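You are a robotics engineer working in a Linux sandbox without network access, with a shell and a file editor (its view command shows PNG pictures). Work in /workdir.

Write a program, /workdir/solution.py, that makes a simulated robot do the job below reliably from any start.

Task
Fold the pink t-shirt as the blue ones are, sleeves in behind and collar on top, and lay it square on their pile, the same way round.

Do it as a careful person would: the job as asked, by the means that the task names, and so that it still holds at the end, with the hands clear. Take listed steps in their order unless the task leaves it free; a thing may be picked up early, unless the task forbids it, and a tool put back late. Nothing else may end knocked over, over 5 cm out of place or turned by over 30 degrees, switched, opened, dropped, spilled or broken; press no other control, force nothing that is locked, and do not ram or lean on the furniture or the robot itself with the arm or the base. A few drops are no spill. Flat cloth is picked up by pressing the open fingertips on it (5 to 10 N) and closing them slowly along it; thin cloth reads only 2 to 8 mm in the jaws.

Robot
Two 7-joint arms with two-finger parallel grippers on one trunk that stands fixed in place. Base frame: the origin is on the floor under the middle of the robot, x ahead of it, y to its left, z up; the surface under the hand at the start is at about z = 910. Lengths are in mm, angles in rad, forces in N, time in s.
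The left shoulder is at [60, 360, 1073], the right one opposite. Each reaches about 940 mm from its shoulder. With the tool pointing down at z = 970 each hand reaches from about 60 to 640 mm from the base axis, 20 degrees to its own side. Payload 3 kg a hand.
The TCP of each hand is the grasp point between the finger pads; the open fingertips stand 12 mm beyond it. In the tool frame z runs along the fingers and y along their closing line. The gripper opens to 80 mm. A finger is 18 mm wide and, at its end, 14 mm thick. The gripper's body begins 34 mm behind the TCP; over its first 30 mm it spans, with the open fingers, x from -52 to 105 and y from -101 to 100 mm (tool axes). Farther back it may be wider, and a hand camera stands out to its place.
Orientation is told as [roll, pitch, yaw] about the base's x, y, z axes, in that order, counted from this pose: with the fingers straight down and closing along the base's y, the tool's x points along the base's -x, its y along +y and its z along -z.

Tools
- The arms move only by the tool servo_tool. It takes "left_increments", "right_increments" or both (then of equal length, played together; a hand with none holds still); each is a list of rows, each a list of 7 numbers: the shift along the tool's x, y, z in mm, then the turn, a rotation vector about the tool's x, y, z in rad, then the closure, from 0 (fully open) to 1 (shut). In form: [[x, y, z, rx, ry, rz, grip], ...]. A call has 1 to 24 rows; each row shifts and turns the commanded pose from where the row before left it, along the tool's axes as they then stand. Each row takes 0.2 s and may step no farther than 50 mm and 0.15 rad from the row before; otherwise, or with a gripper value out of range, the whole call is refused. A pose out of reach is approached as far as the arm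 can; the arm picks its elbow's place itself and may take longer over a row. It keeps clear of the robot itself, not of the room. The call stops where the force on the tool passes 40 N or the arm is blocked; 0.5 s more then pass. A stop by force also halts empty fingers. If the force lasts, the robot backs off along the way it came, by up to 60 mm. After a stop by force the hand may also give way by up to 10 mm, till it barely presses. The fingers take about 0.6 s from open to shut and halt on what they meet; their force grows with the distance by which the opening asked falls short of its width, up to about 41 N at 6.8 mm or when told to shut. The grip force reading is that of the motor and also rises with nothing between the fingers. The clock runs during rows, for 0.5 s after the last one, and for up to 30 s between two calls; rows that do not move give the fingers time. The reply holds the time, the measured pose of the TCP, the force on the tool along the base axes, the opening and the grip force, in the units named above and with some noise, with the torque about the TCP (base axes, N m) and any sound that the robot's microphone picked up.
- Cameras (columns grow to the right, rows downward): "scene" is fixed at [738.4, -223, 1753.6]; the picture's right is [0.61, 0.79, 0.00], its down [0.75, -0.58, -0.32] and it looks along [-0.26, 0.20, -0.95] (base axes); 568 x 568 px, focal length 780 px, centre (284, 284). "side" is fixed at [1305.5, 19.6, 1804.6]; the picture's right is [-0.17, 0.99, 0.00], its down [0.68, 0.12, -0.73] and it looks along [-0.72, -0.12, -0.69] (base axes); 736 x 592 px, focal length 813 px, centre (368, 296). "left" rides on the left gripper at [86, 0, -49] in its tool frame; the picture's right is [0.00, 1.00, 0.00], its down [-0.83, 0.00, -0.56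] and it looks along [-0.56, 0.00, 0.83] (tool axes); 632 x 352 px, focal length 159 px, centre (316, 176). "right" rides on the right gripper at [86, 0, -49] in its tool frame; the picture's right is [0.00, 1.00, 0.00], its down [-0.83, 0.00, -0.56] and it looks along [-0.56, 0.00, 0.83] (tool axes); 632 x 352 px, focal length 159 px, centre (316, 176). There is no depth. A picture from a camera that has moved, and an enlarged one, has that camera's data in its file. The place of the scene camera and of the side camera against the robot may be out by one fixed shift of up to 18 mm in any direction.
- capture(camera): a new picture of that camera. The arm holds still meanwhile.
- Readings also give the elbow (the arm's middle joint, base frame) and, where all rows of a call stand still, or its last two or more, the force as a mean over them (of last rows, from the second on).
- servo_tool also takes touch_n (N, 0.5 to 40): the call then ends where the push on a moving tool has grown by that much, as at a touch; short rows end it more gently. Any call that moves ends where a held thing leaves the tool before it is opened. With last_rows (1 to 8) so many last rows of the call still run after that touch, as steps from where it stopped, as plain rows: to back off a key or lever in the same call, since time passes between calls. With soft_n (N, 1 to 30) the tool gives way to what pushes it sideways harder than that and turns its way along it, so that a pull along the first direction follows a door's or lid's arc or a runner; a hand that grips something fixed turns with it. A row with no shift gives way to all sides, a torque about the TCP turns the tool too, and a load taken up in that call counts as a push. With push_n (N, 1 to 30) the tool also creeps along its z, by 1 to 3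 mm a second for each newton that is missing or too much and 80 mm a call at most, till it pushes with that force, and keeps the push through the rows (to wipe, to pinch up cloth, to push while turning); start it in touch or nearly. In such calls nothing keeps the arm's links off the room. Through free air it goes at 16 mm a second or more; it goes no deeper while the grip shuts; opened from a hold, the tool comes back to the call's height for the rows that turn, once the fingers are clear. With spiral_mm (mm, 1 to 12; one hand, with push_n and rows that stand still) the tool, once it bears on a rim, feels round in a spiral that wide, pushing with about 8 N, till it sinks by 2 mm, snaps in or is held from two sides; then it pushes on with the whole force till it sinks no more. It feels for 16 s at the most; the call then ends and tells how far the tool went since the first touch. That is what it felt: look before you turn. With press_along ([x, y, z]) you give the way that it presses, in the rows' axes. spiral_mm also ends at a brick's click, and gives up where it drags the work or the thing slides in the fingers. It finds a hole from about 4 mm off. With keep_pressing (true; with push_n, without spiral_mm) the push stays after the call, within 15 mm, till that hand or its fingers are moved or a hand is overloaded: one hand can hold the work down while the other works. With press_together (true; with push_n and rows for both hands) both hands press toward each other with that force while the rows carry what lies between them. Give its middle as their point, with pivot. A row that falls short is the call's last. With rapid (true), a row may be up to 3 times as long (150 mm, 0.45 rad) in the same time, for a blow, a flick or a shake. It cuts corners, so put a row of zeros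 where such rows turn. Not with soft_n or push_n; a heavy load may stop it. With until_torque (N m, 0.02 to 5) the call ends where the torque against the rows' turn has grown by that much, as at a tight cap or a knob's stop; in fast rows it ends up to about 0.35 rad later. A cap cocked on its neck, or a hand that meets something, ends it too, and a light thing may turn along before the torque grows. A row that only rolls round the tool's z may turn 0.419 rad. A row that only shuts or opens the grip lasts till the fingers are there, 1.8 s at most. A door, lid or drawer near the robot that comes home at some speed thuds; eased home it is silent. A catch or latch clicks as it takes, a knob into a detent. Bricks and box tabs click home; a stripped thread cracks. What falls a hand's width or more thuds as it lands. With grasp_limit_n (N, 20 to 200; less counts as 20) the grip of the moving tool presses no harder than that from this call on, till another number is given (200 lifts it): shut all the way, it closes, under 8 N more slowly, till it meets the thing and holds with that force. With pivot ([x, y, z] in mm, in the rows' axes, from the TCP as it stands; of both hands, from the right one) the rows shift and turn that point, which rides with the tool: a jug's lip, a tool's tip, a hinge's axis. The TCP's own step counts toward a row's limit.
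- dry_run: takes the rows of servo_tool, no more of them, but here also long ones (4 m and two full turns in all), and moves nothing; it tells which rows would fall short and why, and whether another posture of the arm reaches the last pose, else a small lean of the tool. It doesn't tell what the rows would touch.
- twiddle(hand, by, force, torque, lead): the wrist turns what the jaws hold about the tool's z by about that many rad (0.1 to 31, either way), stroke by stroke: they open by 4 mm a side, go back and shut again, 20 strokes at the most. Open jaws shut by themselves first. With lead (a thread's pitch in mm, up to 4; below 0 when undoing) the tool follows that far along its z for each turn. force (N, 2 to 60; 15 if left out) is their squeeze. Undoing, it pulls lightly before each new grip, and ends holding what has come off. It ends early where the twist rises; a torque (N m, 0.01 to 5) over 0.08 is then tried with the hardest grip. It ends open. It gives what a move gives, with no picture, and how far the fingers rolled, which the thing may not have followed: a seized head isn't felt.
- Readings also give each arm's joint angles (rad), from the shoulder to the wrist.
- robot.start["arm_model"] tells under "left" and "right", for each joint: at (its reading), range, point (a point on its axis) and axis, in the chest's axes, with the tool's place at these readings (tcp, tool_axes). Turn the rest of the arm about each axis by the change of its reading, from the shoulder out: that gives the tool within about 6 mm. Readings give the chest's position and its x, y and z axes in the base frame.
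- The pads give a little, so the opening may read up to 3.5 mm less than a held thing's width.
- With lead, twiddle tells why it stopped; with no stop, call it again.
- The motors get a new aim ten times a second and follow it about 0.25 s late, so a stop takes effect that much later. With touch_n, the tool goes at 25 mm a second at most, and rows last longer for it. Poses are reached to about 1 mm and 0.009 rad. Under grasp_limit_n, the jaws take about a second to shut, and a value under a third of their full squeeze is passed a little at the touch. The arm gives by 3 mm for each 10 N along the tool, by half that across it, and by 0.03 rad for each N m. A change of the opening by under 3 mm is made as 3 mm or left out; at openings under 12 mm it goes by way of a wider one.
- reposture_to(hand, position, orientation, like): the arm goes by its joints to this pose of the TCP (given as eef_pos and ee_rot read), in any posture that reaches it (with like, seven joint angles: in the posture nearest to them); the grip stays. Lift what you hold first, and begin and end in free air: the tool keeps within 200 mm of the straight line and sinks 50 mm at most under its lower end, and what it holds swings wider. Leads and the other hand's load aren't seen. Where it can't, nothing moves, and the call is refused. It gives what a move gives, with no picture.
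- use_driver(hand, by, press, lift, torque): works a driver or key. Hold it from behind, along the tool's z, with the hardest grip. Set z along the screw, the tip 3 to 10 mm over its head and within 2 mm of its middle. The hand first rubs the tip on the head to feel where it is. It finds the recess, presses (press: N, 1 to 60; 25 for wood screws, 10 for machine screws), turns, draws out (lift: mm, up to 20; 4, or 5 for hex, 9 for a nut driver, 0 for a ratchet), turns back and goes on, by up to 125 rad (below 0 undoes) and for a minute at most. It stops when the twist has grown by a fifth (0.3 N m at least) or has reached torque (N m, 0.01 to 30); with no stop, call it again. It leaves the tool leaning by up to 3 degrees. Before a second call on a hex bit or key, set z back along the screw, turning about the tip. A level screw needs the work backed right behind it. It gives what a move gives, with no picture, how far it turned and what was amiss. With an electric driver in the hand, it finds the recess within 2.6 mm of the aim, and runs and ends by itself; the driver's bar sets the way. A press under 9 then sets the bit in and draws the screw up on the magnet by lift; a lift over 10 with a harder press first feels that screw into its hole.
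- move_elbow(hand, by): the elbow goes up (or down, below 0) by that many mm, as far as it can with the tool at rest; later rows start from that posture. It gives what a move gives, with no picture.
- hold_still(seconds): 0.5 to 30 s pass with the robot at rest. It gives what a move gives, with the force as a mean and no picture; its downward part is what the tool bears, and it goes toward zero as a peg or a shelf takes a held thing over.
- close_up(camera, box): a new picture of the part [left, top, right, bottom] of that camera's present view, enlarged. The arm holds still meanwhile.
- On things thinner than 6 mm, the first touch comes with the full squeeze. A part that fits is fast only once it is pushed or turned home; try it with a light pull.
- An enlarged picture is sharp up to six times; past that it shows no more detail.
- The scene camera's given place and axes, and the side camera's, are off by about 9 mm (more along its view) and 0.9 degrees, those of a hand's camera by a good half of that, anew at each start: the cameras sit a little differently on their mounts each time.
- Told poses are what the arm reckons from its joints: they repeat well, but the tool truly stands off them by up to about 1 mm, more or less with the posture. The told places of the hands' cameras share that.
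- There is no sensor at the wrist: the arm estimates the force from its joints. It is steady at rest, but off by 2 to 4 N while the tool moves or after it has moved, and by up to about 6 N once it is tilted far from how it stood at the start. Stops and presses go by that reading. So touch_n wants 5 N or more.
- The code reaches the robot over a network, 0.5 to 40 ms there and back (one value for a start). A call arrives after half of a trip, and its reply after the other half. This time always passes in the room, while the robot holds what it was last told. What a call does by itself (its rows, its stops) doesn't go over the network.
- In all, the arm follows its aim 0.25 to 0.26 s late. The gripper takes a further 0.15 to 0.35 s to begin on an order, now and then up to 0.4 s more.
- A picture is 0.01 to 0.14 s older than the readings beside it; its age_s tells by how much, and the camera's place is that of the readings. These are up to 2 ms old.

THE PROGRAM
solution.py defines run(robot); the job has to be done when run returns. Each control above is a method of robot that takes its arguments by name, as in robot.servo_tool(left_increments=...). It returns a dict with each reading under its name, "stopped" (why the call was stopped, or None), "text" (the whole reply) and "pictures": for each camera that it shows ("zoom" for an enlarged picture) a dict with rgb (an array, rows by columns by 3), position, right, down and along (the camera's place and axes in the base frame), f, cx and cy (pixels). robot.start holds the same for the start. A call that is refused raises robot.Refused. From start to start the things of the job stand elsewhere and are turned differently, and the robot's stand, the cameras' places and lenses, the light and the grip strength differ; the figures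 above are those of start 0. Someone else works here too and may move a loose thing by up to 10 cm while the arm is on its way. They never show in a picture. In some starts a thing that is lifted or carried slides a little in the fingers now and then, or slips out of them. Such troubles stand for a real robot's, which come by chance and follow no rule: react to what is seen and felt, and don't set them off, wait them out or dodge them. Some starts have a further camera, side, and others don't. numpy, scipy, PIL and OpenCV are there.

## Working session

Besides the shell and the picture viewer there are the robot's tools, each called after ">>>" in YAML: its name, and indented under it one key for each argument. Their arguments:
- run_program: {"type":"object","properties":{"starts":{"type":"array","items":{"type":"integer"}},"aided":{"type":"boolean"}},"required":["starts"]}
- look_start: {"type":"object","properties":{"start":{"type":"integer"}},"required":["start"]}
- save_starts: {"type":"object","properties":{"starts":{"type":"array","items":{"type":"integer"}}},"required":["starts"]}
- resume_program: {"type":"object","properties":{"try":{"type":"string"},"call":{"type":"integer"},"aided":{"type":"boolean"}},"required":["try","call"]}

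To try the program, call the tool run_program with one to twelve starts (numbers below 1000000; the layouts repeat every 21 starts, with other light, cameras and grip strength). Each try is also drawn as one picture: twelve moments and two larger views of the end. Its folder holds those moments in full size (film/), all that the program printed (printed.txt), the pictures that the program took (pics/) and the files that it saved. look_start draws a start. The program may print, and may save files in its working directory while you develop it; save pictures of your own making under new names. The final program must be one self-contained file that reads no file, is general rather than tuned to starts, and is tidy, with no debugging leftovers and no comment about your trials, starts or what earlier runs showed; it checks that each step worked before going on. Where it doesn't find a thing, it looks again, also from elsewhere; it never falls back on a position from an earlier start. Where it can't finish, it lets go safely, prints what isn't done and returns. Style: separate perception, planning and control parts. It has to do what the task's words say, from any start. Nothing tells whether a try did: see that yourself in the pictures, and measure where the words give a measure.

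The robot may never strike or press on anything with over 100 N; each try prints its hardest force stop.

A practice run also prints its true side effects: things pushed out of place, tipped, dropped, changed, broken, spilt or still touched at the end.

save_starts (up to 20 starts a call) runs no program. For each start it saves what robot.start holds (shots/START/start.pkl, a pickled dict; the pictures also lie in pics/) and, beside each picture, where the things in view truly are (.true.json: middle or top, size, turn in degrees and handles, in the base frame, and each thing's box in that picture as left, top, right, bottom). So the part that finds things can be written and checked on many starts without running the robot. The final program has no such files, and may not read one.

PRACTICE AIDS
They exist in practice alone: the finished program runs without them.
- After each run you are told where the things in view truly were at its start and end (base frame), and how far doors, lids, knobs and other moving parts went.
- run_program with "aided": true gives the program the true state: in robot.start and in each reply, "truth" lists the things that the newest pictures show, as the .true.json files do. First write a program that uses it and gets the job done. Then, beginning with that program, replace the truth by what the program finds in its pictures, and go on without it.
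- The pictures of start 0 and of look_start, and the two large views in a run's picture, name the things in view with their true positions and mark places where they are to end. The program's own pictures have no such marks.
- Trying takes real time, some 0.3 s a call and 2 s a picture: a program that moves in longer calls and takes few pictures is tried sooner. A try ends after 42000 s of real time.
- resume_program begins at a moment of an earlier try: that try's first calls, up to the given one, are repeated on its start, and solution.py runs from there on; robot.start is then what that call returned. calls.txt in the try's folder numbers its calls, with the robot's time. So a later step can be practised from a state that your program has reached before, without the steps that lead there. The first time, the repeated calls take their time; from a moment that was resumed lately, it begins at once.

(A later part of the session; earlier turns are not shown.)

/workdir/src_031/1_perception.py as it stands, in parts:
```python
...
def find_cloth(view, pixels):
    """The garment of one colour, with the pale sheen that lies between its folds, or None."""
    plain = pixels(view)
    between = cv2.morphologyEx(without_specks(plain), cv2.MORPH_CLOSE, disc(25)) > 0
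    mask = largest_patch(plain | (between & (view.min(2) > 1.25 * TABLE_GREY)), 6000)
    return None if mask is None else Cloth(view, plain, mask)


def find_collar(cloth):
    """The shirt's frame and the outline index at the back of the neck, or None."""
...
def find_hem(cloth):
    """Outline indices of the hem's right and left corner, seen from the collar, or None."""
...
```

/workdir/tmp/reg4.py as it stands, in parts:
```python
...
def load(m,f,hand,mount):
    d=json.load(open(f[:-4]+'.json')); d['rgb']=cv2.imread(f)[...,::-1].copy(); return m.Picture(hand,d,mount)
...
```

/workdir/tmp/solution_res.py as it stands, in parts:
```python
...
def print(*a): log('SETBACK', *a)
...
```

>>> run_program:
  starts: [88,89,90,91,92,93,94,95,96,97,98,99]

```text
start 88: the program ran to its end; ended at 246 s after 152 calls; force stops 0; side effects: none; picture: runs/031_start88/film.png
truly, at the start (base frame, mm): pink t-shirt middle [570.0, -149.0, 944.0], its own corners (two of the hem, then the upper outer ends) [[507.0, -141.0, 912.0], [563.0, -142.0, 911.0], [594.0, -247.0, 911.0], [534.0, -73.0, 911.0]], the middle of its top edge [657.0, -176.0, 911.0], 20% lying open; folded blue t-shirt middle [501.0, 103.0, 941.0], turned -87.0 degrees; folded blue t-shirt middle [512.0, 108.0, 920.0], turned -90.0 degrees
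truly, at the end (base frame, mm): pink t-shirt middle [475.0, 100.0, 967.0], its own corners (two of the hem, then the upper outer ends) [[555.0, 145.0, 959.0], [565.0, 37.0, 958.0], [516.0, 118.0, 956.0], [491.0, 90.0, 970.0]], the middle of its top edge [586.0, 104.0, 953.0], 27% lying open; folded blue t-shirt middle [499.0, 103.0, 941.0], turned -87.0 degrees; folded blue t-shirt middle [509.0, 108.0, 920.0], turned -90.0 degrees
The pink t-shirt is folded and lies on the pile.

start 89: the program ran to its end; ended at 268 s after 162 calls; force stops 0; side effects: none; picture: runs/031_start89/film.png
truly, at the start (base frame, mm): pink t-shirt middle [677.0, -55.0, 944.0], its own corners (two of the hem, then the upper outer ends) [[613.0, -61.0, 912.0], [668.0, -50.0, 911.0], [722.0, -145.0, 911.0], [625.0, 12.0, 911.0]], the middle of its top edge [767.0, -61.0, 911.0], 21% lying open; folded blue t-shirt middle [435.0, 192.0, 941.0], turned -87.0 degrees; folded blue t-shirt middle [446.0, 198.0, 920.0], turned -89.0 degrees
truly, at the end (base frame, mm): pink t-shirt middle [412.0, 190.0, 968.0], its own corners (two of the hem, then the upper outer ends) [[493.0, 220.0, 958.0], [481.0, 132.0, 959.0], [435.0, 212.0, 968.0], [426.0, 242.0, 966.0]], the middle of its top edge [525.0, 178.0, 954.0], 27% lying open; folded blue t-shirt middle [429.0, 192.0, 941.0], turned -86.0 degrees; folded blue t-shirt middle [441.0, 198.0, 920.0], turned -89.0 degrees
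The pink t-shirt is folded and lies on the pile.

start 90: the program ran to its end; ended at 244 s after 139 calls; force stops 0; side effects: none; picture: runs/031_start90/film.png
truly, at the start (base frame, mm): pink t-shirt middle [613.0, -85.0, 944.0], its own corners (two of the hem, then the upper outer ends) [[551.0, -74.0, 912.0], [607.0, -78.0, 911.0], [633.0, -184.0, 911.0], [582.0, -7.0, 911.0]], the middle of its top edge [699.0, -116.0, 911.0], 20% lying open; folded blue t-shirt middle [480.0, 157.0, 941.0], turned -88.0 degrees; folded blue t-shirt middle [490.0, 162.0, 920.0], turned -91.0 degrees
truly, at the end (base frame, mm): pink t-shirt middle [453.0, 156.0, 967.0], its own corners (two of the hem, then the upper outer ends) [[520.0, 200.0, 960.0], [524.0, 109.0, 970.0], [503.0, 79.0, 967.0], [512.0, 155.0, 975.0]], the middle of its top edge [567.0, 162.0, 953.0], 28% lying open; folded blue t-shirt middle [476.0, 158.0, 941.0], turned -88.0 degrees; folded blue t-shirt middle [486.0, 162.0, 920.0], turned -91.0 degrees
The pink t-shirt is folded and lies on the pile.

start 91: the program ran to its end; ended at 788 s after 457 calls; force stops 0; side effects: none; picture: runs/031_start91/film.png
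truly, at the start (base frame, mm): pink t-shirt middle [701.0, -110.0, 944.0], its own corners (two of the hem, then the upper outer ends) [[638.0, -120.0, 912.0], [693.0, -105.0, 911.0], [752.0, -197.0, 911.0], [645.0, -47.0, 911.0]], the middle of its top edge [792.0, -111.0, 911.0], 20% lying open; folded blue t-shirt middle [471.0, 148.0, 941.0], turned -85.0 degrees; folded blue t-shirt middle [483.0, 156.0, 920.0], turned -87.0 degrees
truly, at the end (base frame, mm): pink t-shirt middle [436.0, 149.0, 967.0], its own corners (two of the hem, then the upper outer ends) [[516.0, 201.0, 959.0], [530.0, 89.0, 957.0], [478.0, 168.0, 956.0], [453.0, 229.0, 971.0]], the middle of its top edge [545.0, 166.0, 953.0], 28% lying open; folded blue t-shirt middle [459.0, 143.0, 941.0], turned -86.0 degrees; folded blue t-shirt middle [471.0, 150.0, 920.0], turned -88.0 degrees
Starting over: the shirt lies on the pile, but it is creased.
Looking again: a move fell short.
Looking again: a move fell short.
Looking again: a move fell short.
The pink t-shirt is folded and lies on the pile.

start 92: the program ran to its end; ended at 252 s after 149 calls; force stops 0; side effects: none; picture: runs/031_start92/film.png
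truly, at the start (base frame, mm): pink t-shirt middle [681.0, -118.0, 944.0], its own corners (two of the hem, then the upper outer ends) [[621.0, -141.0, 912.0], [671.0, -116.0, 911.0], [748.0, -194.0, 911.0], [613.0, -68.0, 911.0]], the middle of its top edge [770.0, -101.0, 911.0], 20% lying open; folded blue t-shirt middle [542.0, 153.0, 941.0], turned -92.0 degrees; folded blue t-shirt middle [552.0, 155.0, 920.0], turned -95.0 degrees
truly, at the end (base frame, mm): pink t-shirt middle [527.0, 153.0, 966.0], its own corners (two of the hem, then the upper outer ends) [[608.0, 196.0, 956.0], [596.0, 102.0, 959.0], [571.0, 65.0, 971.0], [560.0, 148.0, 961.0]], the middle of its top edge [642.0, 154.0, 953.0], 28% lying open; folded blue t-shirt middle [538.0, 154.0, 941.0], turned -92.0 degrees; folded blue t-shirt middle [548.0, 155.0, 920.0], turned -94.0 degrees
The pink t-shirt is folded and lies on the pile.

start 93: the program ran to its end; ended at 235 s after 137 calls; force stops 0; side effects: none; picture: runs/031_start93/film.png
truly, at the start (base frame, mm): pink t-shirt middle [566.0, -47.0, 944.0], its own corners (two of the hem, then the upper outer ends) [[505.0, -26.0, 912.0], [560.0, -39.0, 911.0], [570.0, -148.0, 911.0], [546.0, 35.0, 911.0]], the middle of its top edge [645.0, -91.0, 911.0], 20% lying open; folded blue t-shirt middle [426.0, 185.0, 941.0], turned -82.0 degrees; folded blue t-shirt middle [438.0, 196.0, 920.0], turned -84.0 degrees
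truly, at the end (base frame, mm): pink t-shirt middle [402.0, 180.0, 967.0], its own corners (two of the hem, then the upper outer ends) [[485.0, 259.0, 956.0], [480.0, 148.0, 965.0], [456.0, 110.0, 969.0], [421.0, 212.0, 966.0]], the middle of its top edge [518.0, 213.0, 953.0], 28% lying open; folded blue t-shirt middle [423.0, 185.0, 941.0], turned -82.0 degrees; folded blue t-shirt middle [434.0, 195.0, 920.0], turned -84.0 degrees
The pink t-shirt is folded and lies on the pile.

start 94: the program ran to its end; ended at 277 s after 165 calls; force stops 0; side effects: none; picture: runs/031_start94/film.png
truly, at the start (base frame, mm): pink t-shirt middle [571.0, 45.0, 944.0], its own corners (two of the hem, then the upper outer ends) [[508.0, 38.0, 912.0], [563.0, 50.0, 911.0], [618.0, -45.0, 911.0], [519.0, 110.0, 911.0]], the middle of its top edge [662.0, 40.0, 911.0], 20% lying open; folded blue t-shirt middle [457.0, 301.0, 941.0], turned -93.0 degrees; folded blue t-shirt middle [467.0, 302.0, 920.0], turned -95.0 degrees
truly, at the end (base frame, mm): pink t-shirt middle [431.0, 306.0, 969.0], its own corners (two of the hem, then the upper outer ends) [[484.0, 326.0, 964.0], [529.0, 231.0, 960.0], [432.0, 313.0, 964.0], [419.0, 347.0, 989.0]], the middle of its top edge [539.0, 283.0, 953.0], 26% lying open; folded blue t-shirt middle [454.0, 302.0, 941.0], turned -93.0 degrees; folded blue t-shirt middle [464.0, 302.0, 920.0], turned -95.0 degrees
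The pink t-shirt is folded and lies on the pile.

start 95: the program ran to its end; ended at 253 s after 160 calls; force stops 0; side effects: none; picture: runs/031_start95/film.png
truly, at the start (base frame, mm): pink t-shirt middle [667.0, 33.0, 944.0], its own corners (two of the hem, then the upper outer ends) [[607.0, 56.0, 912.0], [662.0, 41.0, 911.0], [667.0, -68.0, 911.0], [650.0, 116.0, 911.0]], the middle of its top edge [745.0, -13.0, 911.0], 20% lying open; folded blue t-shirt middle [407.0, 303.0, 941.0], turned -89.0 degrees; folded blue t-shirt middle [417.0, 307.0, 920.0], turned -91.0 degrees
truly, at the end (base frame, mm): pink t-shirt middle [400.0, 303.0, 967.0], its own corners (two of the hem, then the upper outer ends) [[484.0, 345.0, 955.0], [461.0, 229.0, 957.0], [402.0, 296.0, 967.0], [449.0, 378.0, 972.0]], the middle of its top edge [518.0, 281.0, 947.0], 29% lying open; folded blue t-shirt middle [401.0, 302.0, 941.0], turned -90.0 degrees; folded blue t-shirt middle [411.0, 305.0, 920.0], turned -93.0 degrees
Looking again: the fingers hold only the top layer.
The pink t-shirt is folded and lies on the pile.

start 96: the program ran to its end; ended at 844 s after 513 calls; force stops 0; side effects: none; picture: runs/031_start96/film.png
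truly, at the start (base frame, mm): pink t-shirt middle [700.0, -55.0, 944.0], its own corners (two of the hem, then the upper outer ends) [[637.0, -44.0, 912.0], [694.0, -48.0, 911.0], [720.0, -154.0, 911.0], [668.0, 23.0, 911.0]], the middle of its top edge [786.0, -85.0, 911.0], 20% lying open; folded blue t-shirt middle [468.0, 181.0, 941.0], turned -89.0 degrees; folded blue t-shirt middle [478.0, 185.0, 920.0], turned -91.0 degrees
truly, at the end (base frame, mm): pink t-shirt middle [457.0, 193.0, 967.0], its own corners (two of the hem, then the upper outer ends) [[522.0, 257.0, 960.0], [525.0, 130.0, 962.0], [486.0, 224.0, 967.0], [499.0, 274.0, 974.0]], the middle of its top edge [580.0, 200.0, 946.0], 30% lying open; folded blue t-shirt middle [461.0, 190.0, 941.0], turned -83.0 degrees; folded blue t-shirt middle [473.0, 199.0, 920.0], turned -86.0 degrees
Starting over: the shirt lies on the pile, but it is not square on the pile and a part sticks out.
The pink t-shirt is folded and lies on the pile.

start 97: the program ran to its end; ended at 278 s after 183 calls; force stops 0; side effects: none; picture: runs/031_start97/film.png
truly, at the start (base frame, mm): pink t-shirt middle [621.0, -148.0, 944.0], its own corners (two of the hem, then the upper outer ends) [[559.0, -165.0, 912.0], [612.0, -145.0, 911.0], [681.0, -230.0, 911.0], [559.0, -92.0, 911.0]], the middle of its top edge [711.0, -139.0, 911.0], 20% lying open; folded blue t-shirt middle [516.0, 101.0, 941.0], turned -83.0 degrees; folded blue t-shirt middle [527.0, 111.0, 920.0], turned -85.0 degrees
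truly, at the end (base frame, mm): pink t-shirt middle [487.0, 94.0, 967.0], its own corners (two of the hem, then the upper outer ends) [[576.0, 139.0, 956.0], [571.0, 68.0, 962.0], [509.0, 47.0, 974.0], [496.0, 138.0, 966.0]], the middle of its top edge [595.0, 99.0, 953.0], 26% lying open; folded blue t-shirt middle [512.0, 102.0, 941.0], turned -82.0 degrees; folded blue t-shirt middle [523.0, 111.0, 920.0], turned -85.0 degrees
The pink t-shirt is folded and lies on the pile.

start 98: the program ran to its end; ended at 237 s after 145 calls; force stops 0; side effects: none; picture: runs/031_start98/film.png
truly, at the start (base frame, mm): pink t-shirt middle [678.0, -72.0, 944.0], its own corners (two of the hem, then the upper outer ends) [[614.0, -74.0, 912.0], [670.0, -66.0, 911.0], [717.0, -165.0, 911.0], [630.0, -3.0, 911.0]], the middle of its top edge [768.0, -84.0, 911.0], 20% lying open; folded blue t-shirt middle [419.0, 215.0, 941.0], turned -89.0 degrees; folded blue t-shirt middle [429.0, 219.0, 920.0], turned -91.0 degrees
truly, at the end (base frame, mm): pink t-shirt middle [394.0, 211.0, 966.0], its own corners (two of the hem, then the upper outer ends) [[476.0, 261.0, 953.0], [465.0, 160.0, 961.0], [426.0, 159.0, 969.0], [427.0, 277.0, 966.0]], the middle of its top edge [517.0, 209.0, 953.0], 28% lying open; folded blue t-shirt middle [417.0, 215.0, 941.0], turned -89.0 degrees; folded blue t-shirt middle [427.0, 219.0, 920.0], turned -91.0 degrees
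The pink t-shirt is folded and lies on the pile.

start 99: the program ran to its end; ended at 810 s after 491 calls; force stops 0; side effects: none; picture: runs/031_start99/film.png
truly, at the start (base frame, mm): pink t-shirt middle [668.0, -75.0, 944.0], its own corners (two of the hem, then the upper outer ends) [[605.0, -84.0, 912.0], [660.0, -70.0, 911.0], [718.0, -163.0, 911.0], [614.0, -11.0, 911.0]], the middle of its top edge [759.0, -77.0, 911.0], 20% lying open; folded blue t-shirt middle [454.0, 205.0, 941.0], turned -85.0 degrees; folded blue t-shirt middle [466.0, 213.0, 920.0], turned -88.0 degrees
truly, at the end (base frame, mm): pink t-shirt middle [414.0, 191.0, 970.0], its own corners (two of the hem, then the upper outer ends) [[500.0, 233.0, 960.0], [465.0, 145.0, 953.0], [418.0, 186.0, 973.0], [472.0, 199.0, 976.0]], the middle of its top edge [533.0, 179.0, 954.0], 27% lying open; folded blue t-shirt middle [441.0, 198.0, 941.0], turned -90.0 degrees; folded blue t-shirt middle [451.0, 201.0, 920.0], turned -93.0 degrees
Starting over: the shirt lies on the pile, but it is not square on the pile.
The pink t-shirt is folded and lies on the pile.
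```

```bash
cd /workdir && cat > dev/true_031.py <<'EOF'
{88:(499,103,-87),89:(429,192,-86),90:(476,158,-88),91:(459,143,-86),92:(538,154,-92),93:(423,185,-82),94:(454,302,-93),95:(401,302,-90),96:(461,190,-83),97:(512,102,-82),98:(417,215,-89),99:(441,198,-90)}
EOF
python3 dev/replay.py 031 && python3 dev/uend.py 031 4 0.8
```

```text
runs/031_start88 10 911.7 953.7
runs/031_start89 10 911.6 953.6
runs/031_start90 9 906.0 949.0
runs/031_start91 30 910.5 952.5
runs/031_start92 9 909.9 951.9
runs/031_start93 9 908.8 951.8
runs/031_start94 10 911.8 954.8
runs/031_start95 11 908.2 949.2
runs/031_start96 33 908.3 952.3
runs/031_start97 11 910.1 953.1
runs/031_start98 9 911.0 954.0
runs/031_start99 32 910.3 953.3
88 223x190 (pile seen 223x180) off [-14  -5] -2deg edges far/near/left/right [-15  11   1  14] out 7 fill 0.95 cr 0.006 []
89 231x181 (pile seen 226x180) off [-6 -6] -4deg edges far/near/left/right [-3  6 -1 11] out 8 fill 0.96 cr 0.000 []
90 237x190 (pile seen 224x180) off [-8  3] -0deg edges far/near/left/right [-5 12  7  0] out 3 fill 0.92 cr 0.006 []
91 233x197 (pile seen 225x181) off [-10   5] 2deg edges far/near/left/right [-7 13 13  4] out 3 fill 0.93 cr 0.003 []
92 233x184 (pile seen 224x180) off [-1  4] 1deg edges far/near/left/right [ 2  2 10  3] out 10 fill 0.96 cr 0.000 []
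93 243x184 (pile seen 227x180) off [-7  0] 3deg edges far/near/left/right [ 2 12  2  1] out 6 fill 0.93 cr 0.013 []
94 226x176 (pile seen 225x180) off [-12   0] -0deg edges far/near/left/right [-13  10  -1  -2] out 6 fill 0.94 cr 0.007 []
95 243x195 (pile seen 228x182) off [ 6 -4] -2deg edges far/near/left/right [14  2  4 10] out 3 fill 0.91 cr 0.006 []
96 232x194 (pile seen 225x180) off [6 0] -3deg edges far/near/left/right [ 9 -3  4  6] out 4 fill 0.95 cr 0.001 []
97 228x176 (pile seen 223x180) off [-15  -5] -2deg edges far/near/left/right [-14  15  -8   6] out 6 fill 0.94 cr 0.000 []
98 242x184 (pile seen 227x180) off [-8 -7] -2deg edges far/near/left/right [ 0 15 -3 11] out 5 fill 0.94 cr 0.000 []
99 230x182 (pile seen 227x181) off [-16  -4] -3deg edges far/near/left/right [-16  18  -4   6] out 3 fill 0.94 cr 0.002 []
```

View /workdir/tmp/a.png

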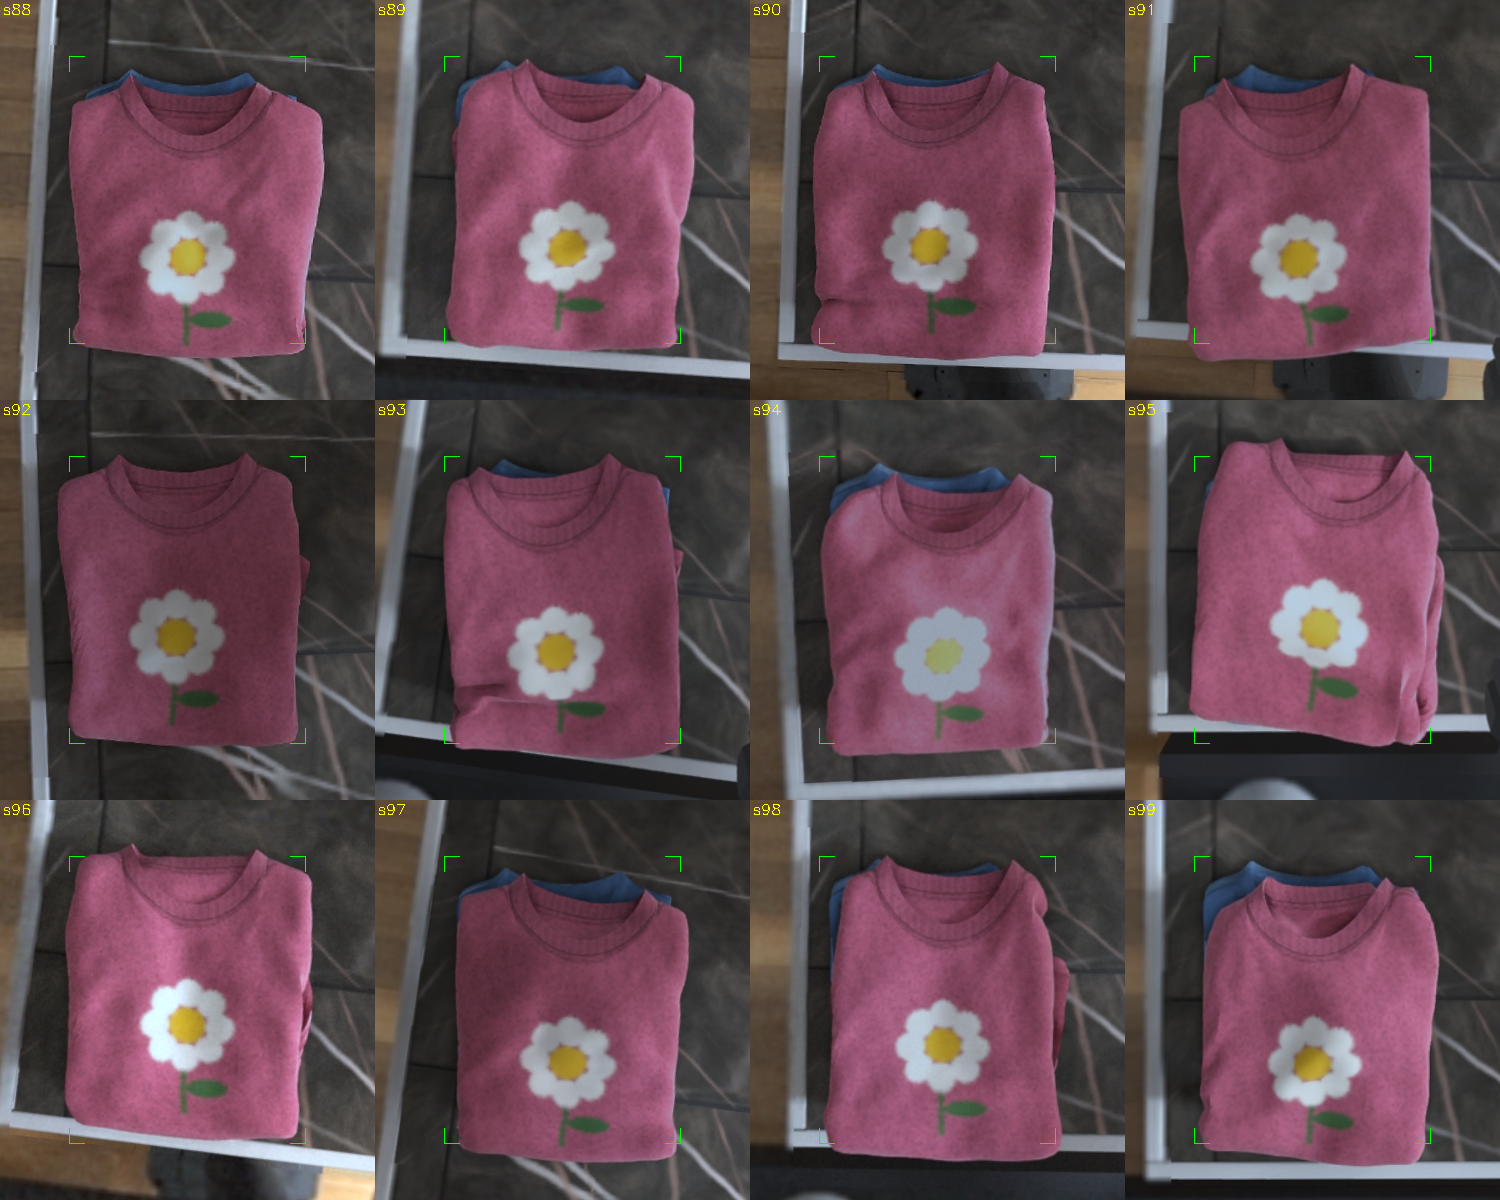

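```bash
cd /workdir && python3 dev/upk.py 031; ls runs/031_start94 runs/031_start94/film | tr '\n' ' '; for s in 91 95 96 99; do echo "== $s"; cat runs/031_start$s/printed.txt; done
```

```text
88/10 table 219x196 -> 223x190 far -13 near 14 flower [-143    4] pile fl [-157    0] []
89/10 table 217x184 -> 231x181 far -7 near 12 flower [-146    1] pile fl [-160    0] []
90/9 table 224x186 -> 237x190 far -7 near 19 flower [-146    2] pile fl [-158    0] []
91/9 table 219x184 -> 220x171 far -17 near 18 flower [-138    1] pile fl [-158    1] ['it is creased']
91/30 table 221x196 -> 233x197 far -11 near 23 flower [-152    7] pile fl [-158    0] []
92/9 table 220x186 -> 233x184 far 0 near 9 flower [-144    5] pile fl [-157    0] []
93/9 table 219x185 -> 243x184 far -2 near 18 flower [-157    7] pile fl [-161    0] []
94/10 table 233x180 -> 226x176 far -14 near 14 flower [-144   -4] pile fl [-159    0] []
95/11 table 225x194 -> 243x195 far 8 near 11 flower [-146   -2] pile fl [-163    0] []
96/10 table 225x184 -> 250x194 far 10 near 10 flower [-139    9] pile fl [-158    0] ['it is not squa', 'a part sticks ']
96/33 table 227x194 -> 232x194 far 10 near -1 flower [-142    0] pile fl [-159    0] []
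97/11 table 220x188 -> 228x176 far -14 near 20 flower [-148    0] pile fl [-156    0] []
98/9 table 221x182 -> 242x184 far -0 near 18 flower [-149    2] pile fl [-161    0] []
99/9 table 221x194 -> 252x188 far -2 near 28 flower [-152    0] pile fl [-159    0] ['it is not squa']
99/32 table 223x193 -> 230x182 far -20 near 24 flower [-149    2] pile fl [-160    0] []
runs/031_start94: calls.txt film film.png pics printed.txt solution.py top_01.pkl top_01.png top_02.pkl top_02.png top_03.pkl top_03.png top_04.pkl top_04.png top_05.pkl top_05.png top_06.pkl top_06.png top_07.pkl top_07.png top_08.pkl top_08.png top_09.pkl top_09.png top_10.pkl top_10.png  runs/031_start94/film: 00_0s.png 01_22s.png 02_36s.png 03_64s.png 04_82s.png 05_109s.png 06_125s.png 07_150s.png 08_183s.png 09_216s.png 10_244s.png 11_277s.png == 91
Starting over: the shirt lies on the pile, but it is creased.
Looking again: a move fell short.
Looking again: a move fell short.
Looking again: a move fell short.
The pink t-shirt is folded and lies on the pile.
== 95
Looking again: the fingers hold only the top layer.
The pink t-shirt is folded and lies on the pile.
== 96
Starting over: the shirt lies on the pile, but it is not square on the pile and a part sticks out.
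The pink t-shirt is folded and lies on the pile.
== 99
Starting over: the shirt lies on the pile, but it is not square on the pile.
The pink t-shirt is folded and lies on the pile.
```

View /workdir/tmp/a.png

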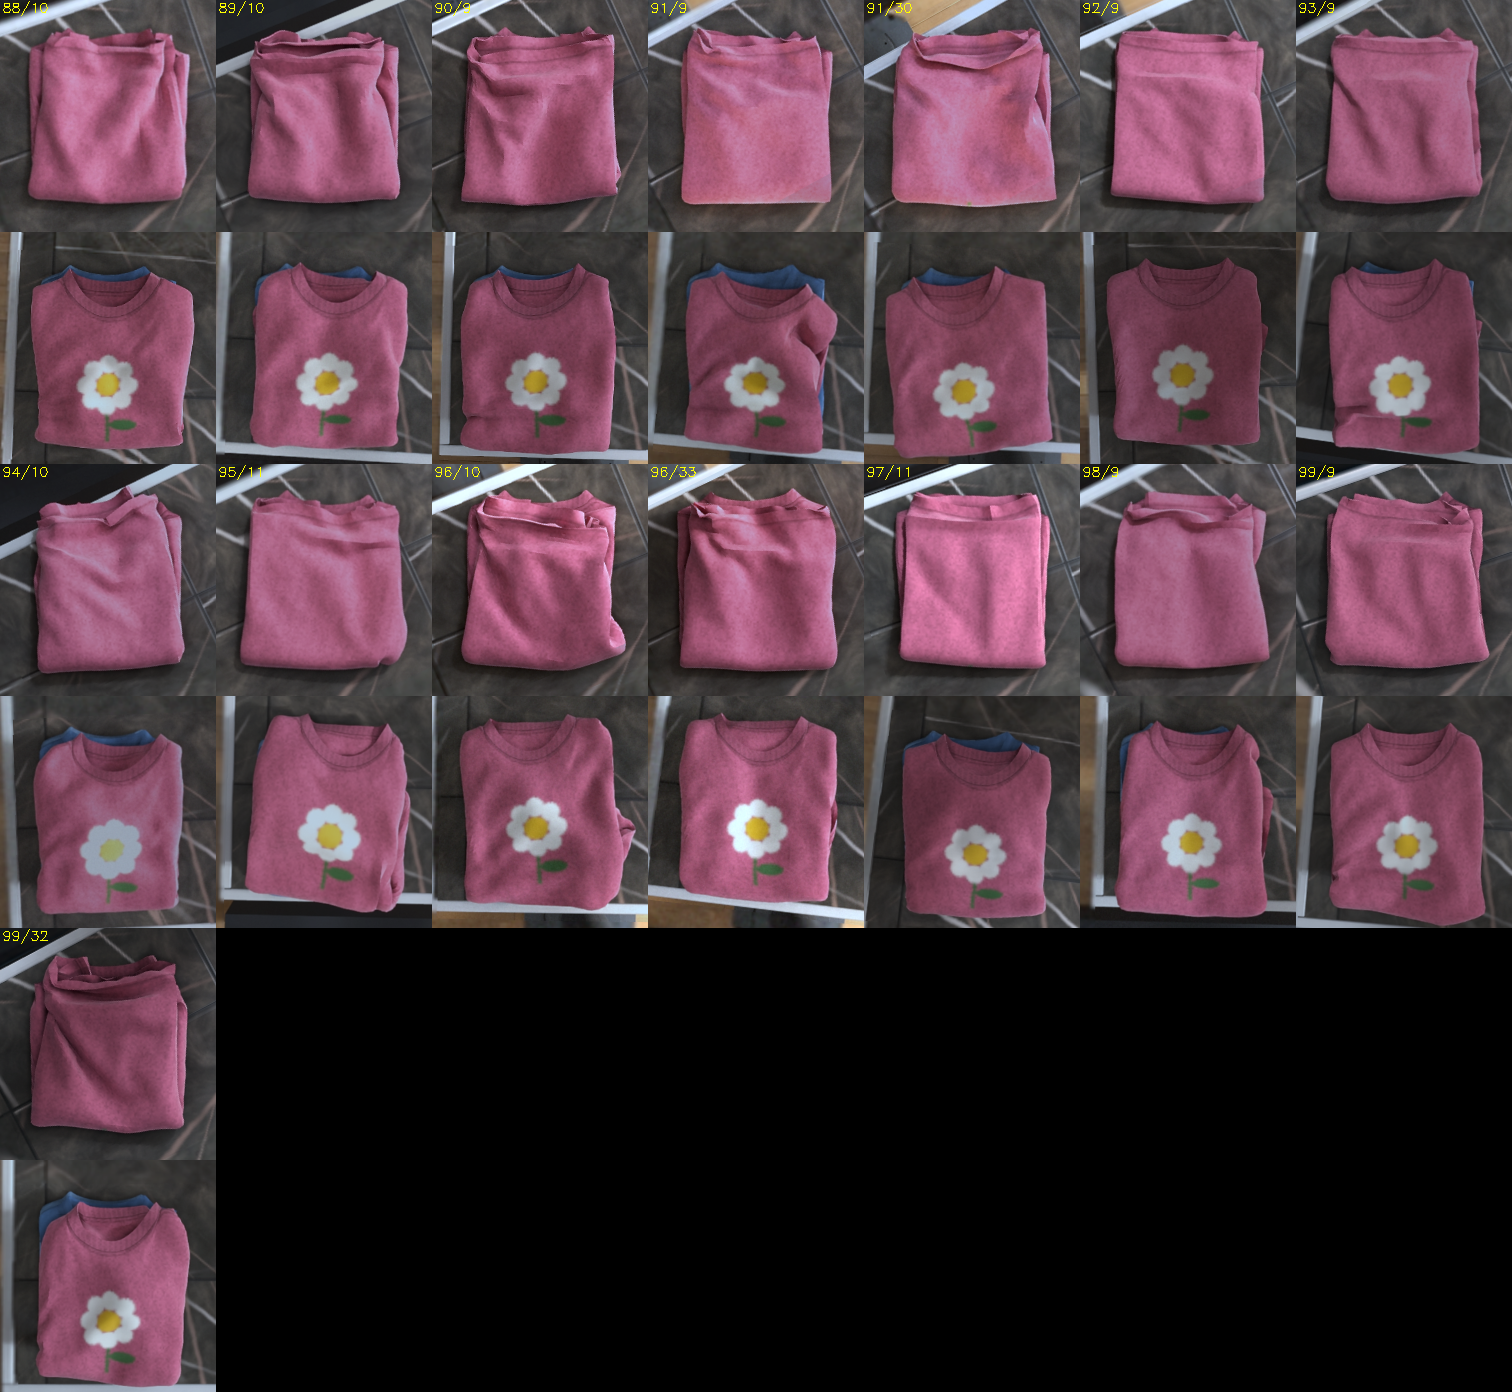

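View /workdir/runs/031_start94/film.png

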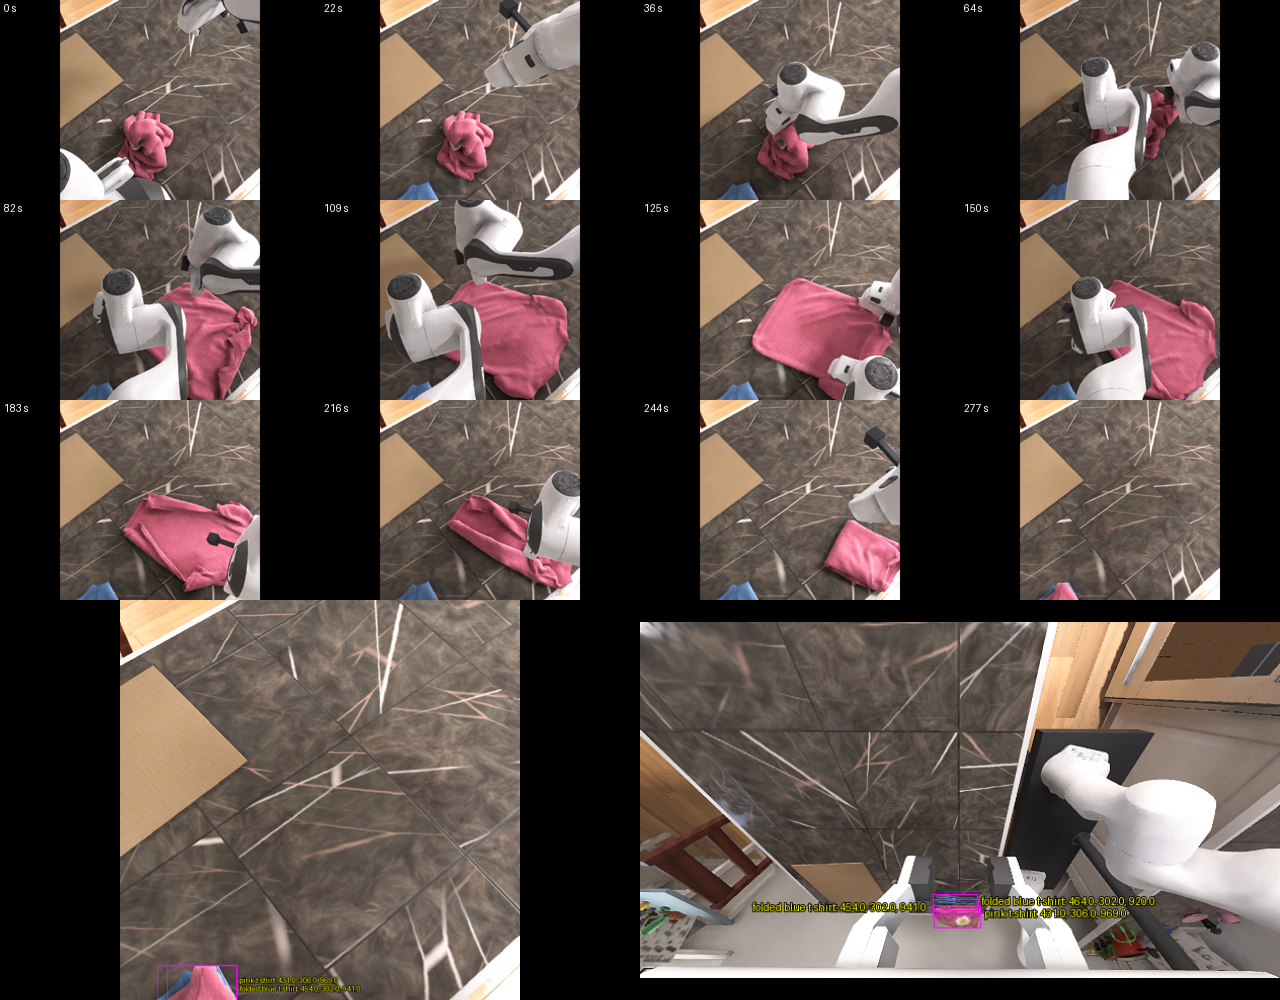

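```bash
cd /workdir && cat dev/seq.py | head -30; sed -n 1,3p runs/031_start91/calls.txt; grep -n -i -E "short|reach|joint|stop" runs/031_start91/calls.txt | head; python3 dev/seq.py 190 10 620 $(ls runs/031_start91/top_*.png | sed -n 9,30p)
```

```text
"""seq.py W COLS SIZE files...  (crops of top views around the pink cloth, heading-up optional)"""
import sys,cv2,numpy as np,pickle,glob
def crop(f,size):
    im=cv2.imread(f); a=im.astype(int); m=((a[...,2]-a[...,1]>35)&(a[...,0]>a[...,1]+5)).astype('u1')
    n,l,st,c=cv2.connectedComponentsWithStats(m); k=1+np.argmax(st[1:,4]) if n>1 else 0
    cx,cy=st[k,0]+st[k,2]//2,st[k,1]+st[k,3]//2
    try:
        for t in pickle.load(open(f[:-4]+'.pkl','rb'))['truth'] or []:
            if 'pink' in t['name']:
                for nm,q in zip(['H','H','S','S','N'],t['own_corners']+[t['neck']]):
                    u=(int(600-q[1]),int(1150-q[0])); cv2.circle(im,u,3,(0,255,0),-1); cv2.putText(im,nm,u,0,.6,(0,255,255))
    except FileNotFoundError: pass
    return cv2.getRectSubPix(im,(size,size),(float(cx),float(cy)))
if __name__=='__main__':
    w,cols,size=map(int,sys.argv[1:4]); ims=[]
    for f in sys.argv[4:]:
        im=cv2.resize(crop(f,size),(w,w),interpolation=cv2.INTER_AREA) if f!='-' else np.zeros((w,w,3),'u1')
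        cv2.putText(im,f.replace('runs/','').replace('top_','').replace('start','s')[:-4],(2,12),0,.42,(0,255,255),1); ims.append(im)
    ims+=[ims[0]*0]*(-len(ims)%cols)
    cv2.imwrite('tmp/a.png',np.vstack([np.hstack(ims[k:k+cols]) for k in range(0,len(ims),cols)]))
1 2.0 s servo_tool
2 2.0 s capture
3 2.0 s capture
```

View /workdir/tmp/a.png

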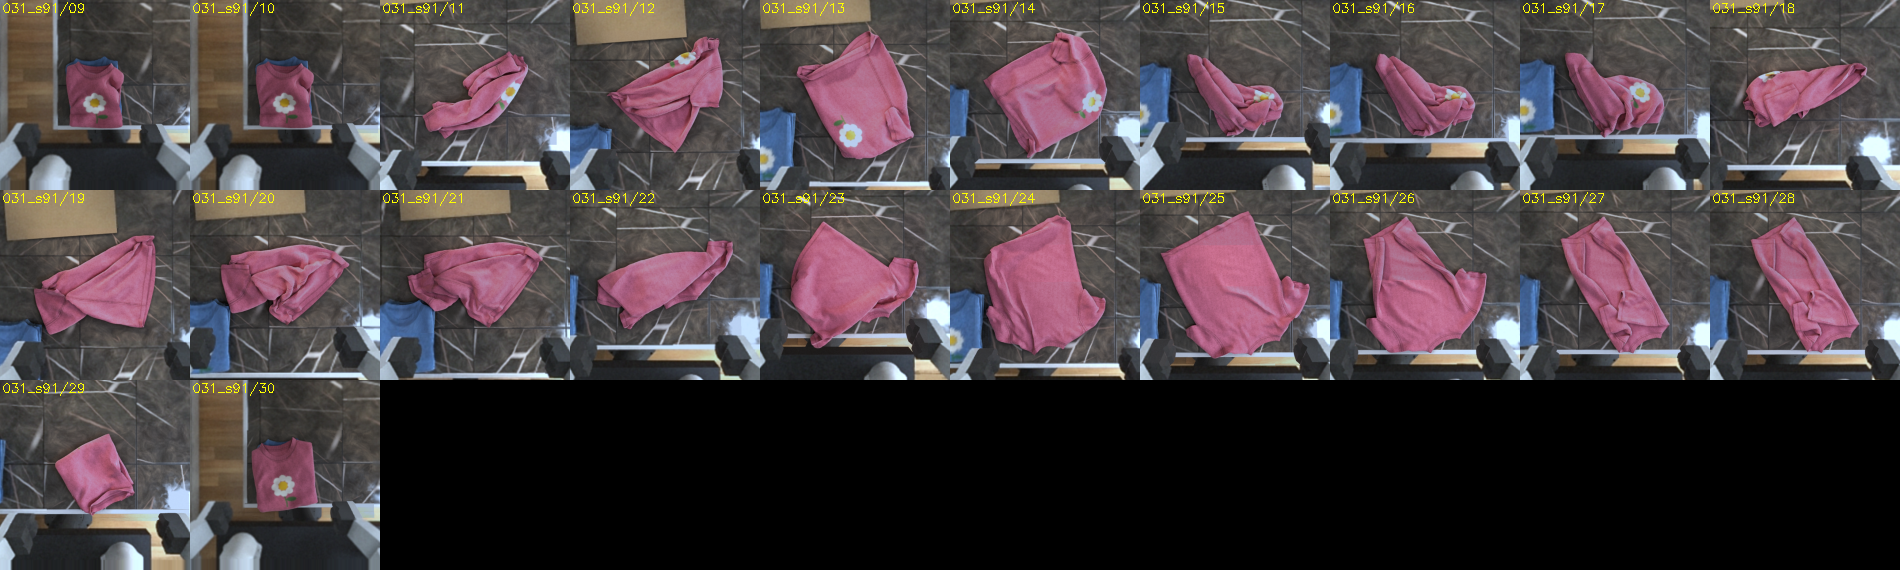

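```bash
cd /workdir && cat > tmp/d91.py <<'EOF'
import sys,pickle,glob,json
exec(''.join(open(f'src/{n}.py').read() for n in('0_head','1_perception','2_planning')))
d='runs/031_start91'
for k in range(11,25):
    f=f'{d}/top_{k:02d}.png'; p=pickle.load(open(f[:-4]+'.pkl','rb')); print(k,'pic',p['call'],end=' ')
    c=find_cloth(cv2.imread(f)[...,::-1].astype('f4'),pink_pixels); print(int(c.area),c.centre.round(),'collar',bool(find_collar(c)),'hem',bool(find_hem(c)))
p=pickle.load(open(f'{d}/top_15.pkl','rb')); print(p['pile'])
for f in sorted(glob.glob(d+'/pics/*.json')):
    n=int(f.split('/')[-1][:3])
    if 'zoom' in f or 'scene' in f or 'side' in f: continue
    a=pickle.load(open(f'{d}/top_14.pkl','rb'))['call']; b=pickle.load(open(f'{d}/top_22.pkl','rb'))['call']
    if a<=n<=b: j=json.load(open(f)); print(f.split('/')[-1],np.round(j['position']),np.round(j['along'],2),np.round(j['right'],2))
EOF
python3 tmp/d91.py; awk '{printf "%s:%s:%s ", $1,$2,substr($4,1,5)} NR%12==0{print ""}' runs/031_start91/calls.txt | sed -n 16,29p
```

```text
11 pic 192 42574 [ 547. -279.] collar False hem False
12 pic 210 70858 [ 674. -150.] collar False hem True
13 pic 226 98920 [ 609. -156.] collar False hem False
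14 pic 242 99711 [ 556. -210.] collar False hem True
15 pic 258 42078 [ 463. -150.] collar False hem True
16 pic 276 46739 [ 467. -142.] collar False hem True
17 pic 294 47733 [ 459. -137.] collar False hem True
18 pic 308 47634 [ 577. -238.] collar False hem False
19 pic 325 83413 [ 682. -143.] collar False hem True
20 pic 337 71840 [ 645. -109.] collar False hem False
21 pic 350 76317 [648. -76.] collar False hem True
22 pic 366 65302 [ 546. -220.] collar True hem False
23 pic 383 99493 [ 497. -184.] collar False hem True
24 pic 401 118687 [ 579. -124.] collar True hem False
(array([470.47719075, 149.09202472]), np.float64(0.09340897552949183), np.float64(225.13772965893043), 180.5, array([-46.40163127,   1.09442199]))
242_right.json [ 588. -167. 1381.] [-0.05 -0.   -1.  ] [ 0. -1.  0.]
246_left.json [ 682.  -37. 1043.] [-0.61  0.17 -0.77] [-0.26 -0.97 -0.  ]
247_right.json [ 337. -236. 1043.] [ 0.16  0.61 -0.77] [-0.97  0.26 -0.  ]
258_right.json [ 562. -178. 1380.] [-0.05 -0.   -1.  ] [-0. -1.  0.]
263_left.json [ 686.  -46. 1044.] [-0.6   0.2  -0.77] [-0.32 -0.95 -0.  ]
264_right.json [ 330. -225. 1043.] [ 0.2   0.6  -0.77] [-0.95  0.32  0.  ]
274_right.json [ 560. -178. 1380.] [-0.04 -0.   -1.  ] [ 0. -1.  0.]
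276_right.json [ 501. -141. 1380.] [-0.05  0.   -1.  ] [ 0. -1. -0.]
280_left.json [ 681.  -42. 1043.] [-0.6   0.21 -0.77] [-0.33 -0.94 -0.  ]
281_right.json [ 337. -208. 1043.] [ 0.21  0.6  -0.77] [-0.94  0.33 -0.01]
292_right.json [ 560. -177. 1381.] [-0.05 -0.   -1.  ] [ 0. -1.  0.]
294_right.json [ 501. -136. 1379.] [-0.05 -0.   -1.  ] [-0.01 -1.    0.  ]
298_right.json [ 540.   81. 1053.] [ 0.34 -0.46 -0.82] [ 0.69  0.71 -0.11]
308_right.json [ 541. -187. 1381.] [-0.04 -0.   -1.  ] [ 0. -1.  0.]
311_left.json [ 511.  -24. 1043.] [-0.2  -0.6  -0.77] [ 0.95 -0.31 -0.  ]
312_right.json [ 734. -466. 1043.] [-0.6   0.2  -0.77] [-0.31 -0.95  0.  ]
323_right.json [ 568. -196. 1379.] [-0.05 -0.   -1.  ] [ 0.01 -1.    0.  ]
325_right.json [ 681. -141. 1382.] [-0.04 -0.   -1.  ] [-0. -1.  0.]
329_right.json [ 552. -313. 1052.] [ 0.11  0.55 -0.83] [-0.98  0.2   0.  ]
337_right.json [ 664.  -80. 1381.] [-0.05  0.   -1.  ] [ 0. -1. -0.]
343_right.json [ 754.   76. 1051.] [-0.56 -0.02 -0.83] [ 0.04 -1.    0.  ]
350_right.json [ 628.  -83. 1381.] [-0.04  0.   -1.  ] [-0. -1. -0.]
357_right.json [ 555.  179. 1039.] [ 0.6  -0.29 -0.75] [ 0.32  0.94 -0.11]
366_right.json [ 540. -186. 1381.] [-0.04 -0.01 -1.  ] [ 0. -1.  0.]
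181:295.6:close 182:299.1:servo 183:299.1:captu 184:299.2:captu 185:300.4:servo 186:301.4:servo 187:310.8:servo 188:313.7:servo 189:315.8:servo 190:317.7:servo 191:319.4:servo 192:322.2:servo 
193:324.7:servo 194:324.7:captu 195:324.9:close 196:324.9:close 197:329.3:servo 198:329.3:captu 199:329.3:captu 200:330.5:servo 201:331.6:servo 202:339.1:servo 203:342.6:servo 204:345.7:servo 
205:348.2:servo 206:351.7:servo 207:354.1:servo 208:354.1:captu 209:354.3:close 210:354.4:close 211:358.0:servo 212:358.0:captu 213:358.1:captu 214:359.3:servo 215:360.5:servo 216:371.0:servo 
217:374.6:servo 218:376.6:servo 219:380.6:servo 220:381.7:servo 221:384.6:servo 222:387.3:servo 223:387.3:captu 224:387.5:close 225:387.5:close 226:391.2:servo 227:391.2:captu 228:391.3:captu 
229:392.6:servo 230:393.7:servo 231:406.8:servo 232:407.8:servo 233:408.8:servo 234:409.9:servo 235:413.0:servo 236:415.7:servo 237:415.7:captu 238:417.4:servo 239:417.4:captu 240:417.6:close 
241:417.6:close 242:421.3:servo 243:421.3:captu 244:421.3:captu 245:423.2:servo 246:424.4:servo 247:433.9:servo 248:437.5:servo 249:439.7:servo 250:443.6:servo 251:444.9:servo 252:448.4:servo 
253:450.5:servo 254:450.5:captu 255:451.4:servo 256:451.4:captu 257:451.6:close 258:451.6:close 259:456.0:servo 260:456.0:captu 261:457.1:servo 262:458.2:servo 263:461.1:servo 264:461.9:servo 
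265:467.3:servo 266:468.9:servo 267:471.8:servo 268:474.5:servo 269:474.5:captu 270:474.7:close 271:477.7:servo 272:477.7:captu 273:477.7:captu 274:478.9:servo 275:480.0:servo 276:483.2:servo 
277:484.9:servo 278:488.0:servo 279:490.5:servo 280:492.2:servo 281:499.4:servo 282:501.9:servo 283:501.9:captu 284:503.7:servo 285:503.7:captu 286:504.0:close 287:504.0:close 288:507.0:servo 
289:507.0:captu 290:508.3:servo 291:509.4:servo 292:517.5:servo 293:519.2:servo 294:522.5:servo 295:524.6:servo 296:524.6:captu 297:524.8:close 298:524.8:close 299:524.8:close 300:524.8:close 
301:527.3:servo 302:527.3:captu 303:528.5:servo 304:529.5:servo 305:538.5:servo 306:540.1:servo 307:542.6:servo 308:544.3:servo 309:544.3:captu 310:544.5:close 311:544.5:close 312:544.5:close 
313:544.6:close 314:548.6:servo 315:548.6:captu 316:549.8:servo 317:550.9:servo 318:554.2:servo 319:555.6:servo 320:561.0:servo 321:563.8:servo 322:567.1:servo 323:569.6:servo 324:569.6:captu 
325:569.8:close 326:569.8:close 327:569.9:close 328:569.9:close 329:573.4:servo 330:573.4:captu 331:573.5:captu 332:574.6:servo 333:575.7:servo 334:584.8:servo 335:587.7:servo 336:590.0:servo 
337:591.8:servo 338:595.1:servo 339:597.6:servo 340:597.6:captu 341:597.8:close 342:597.8:close 343:597.8:close 344:597.8:close 345:601.7:servo 346:601.7:captu 347:601.8:captu 348:602.9:servo 
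```

```bash
cd /workdir && ls shots | head -30 | tr '\n' ' '; f=$(ls shots/*/pics/*side*.true.json shots/*/*side*.true.json 2>/dev/null | head -1); echo $f; cat $f | python3 -c "import json,sys; d=json.load(sys.stdin); [print(x) for x in (d if isinstance(d,list) else d.items())]"; ls runs/031_start99/pics | grep -v zoom | tail -12 | tr '\n' ' '
```

```text
0 1 10 11 12 13 14 15 16 17 18 19 2 3 4 5 6 7 8 9 shots/0/pics/000_side.true.json
('time_s', 0.0)
('things', [{'name': 'pink t-shirt', 'centre': [701.0, -168.0, 944.0], 'corners': [[601.0, -114.0, 912.0], [676.0, -267.0, 913.0], [808.0, -205.0, 912.0], [720.0, -69.0, 922.0]], 'top_z': 1033.0, 'own_corners': [[637.0, -171.0, 912.0], [693.0, -163.0, 911.0], [741.0, -261.0, 911.0], [653.0, -99.0, 911.0]], 'lies_open': 0.2, 'neck': [791.0, -180.0, 911.0], 'box': [219, 388, 383, 536]}, {'name': 'folded blue t-shirt', 'centre': [497.0, 97.0, 941.0], 'size': [189.0, 229.0, 21.0], 'yaw': -83.0, 'tilt': 0, 'foot_top_z': [931.0, 952.0], 'box': [456, 306, 593, 424]}, {'name': 'folded blue t-shirt', 'centre': [509.0, 106.0, 920.0], 'size': [189.0, 229.0, 21.0], 'yaw': -86.0, 'tilt': 0, 'foot_top_z': [908.0, 932.0], 'box': [457, 328, 593, 438]}])
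524_left.json 524_left.png 525_right.json 525_right.png 533_right.json 533_right.png 534_left.json 534_left.png 535_right.json 535_right.png 539_left.json 539_left.png 
```

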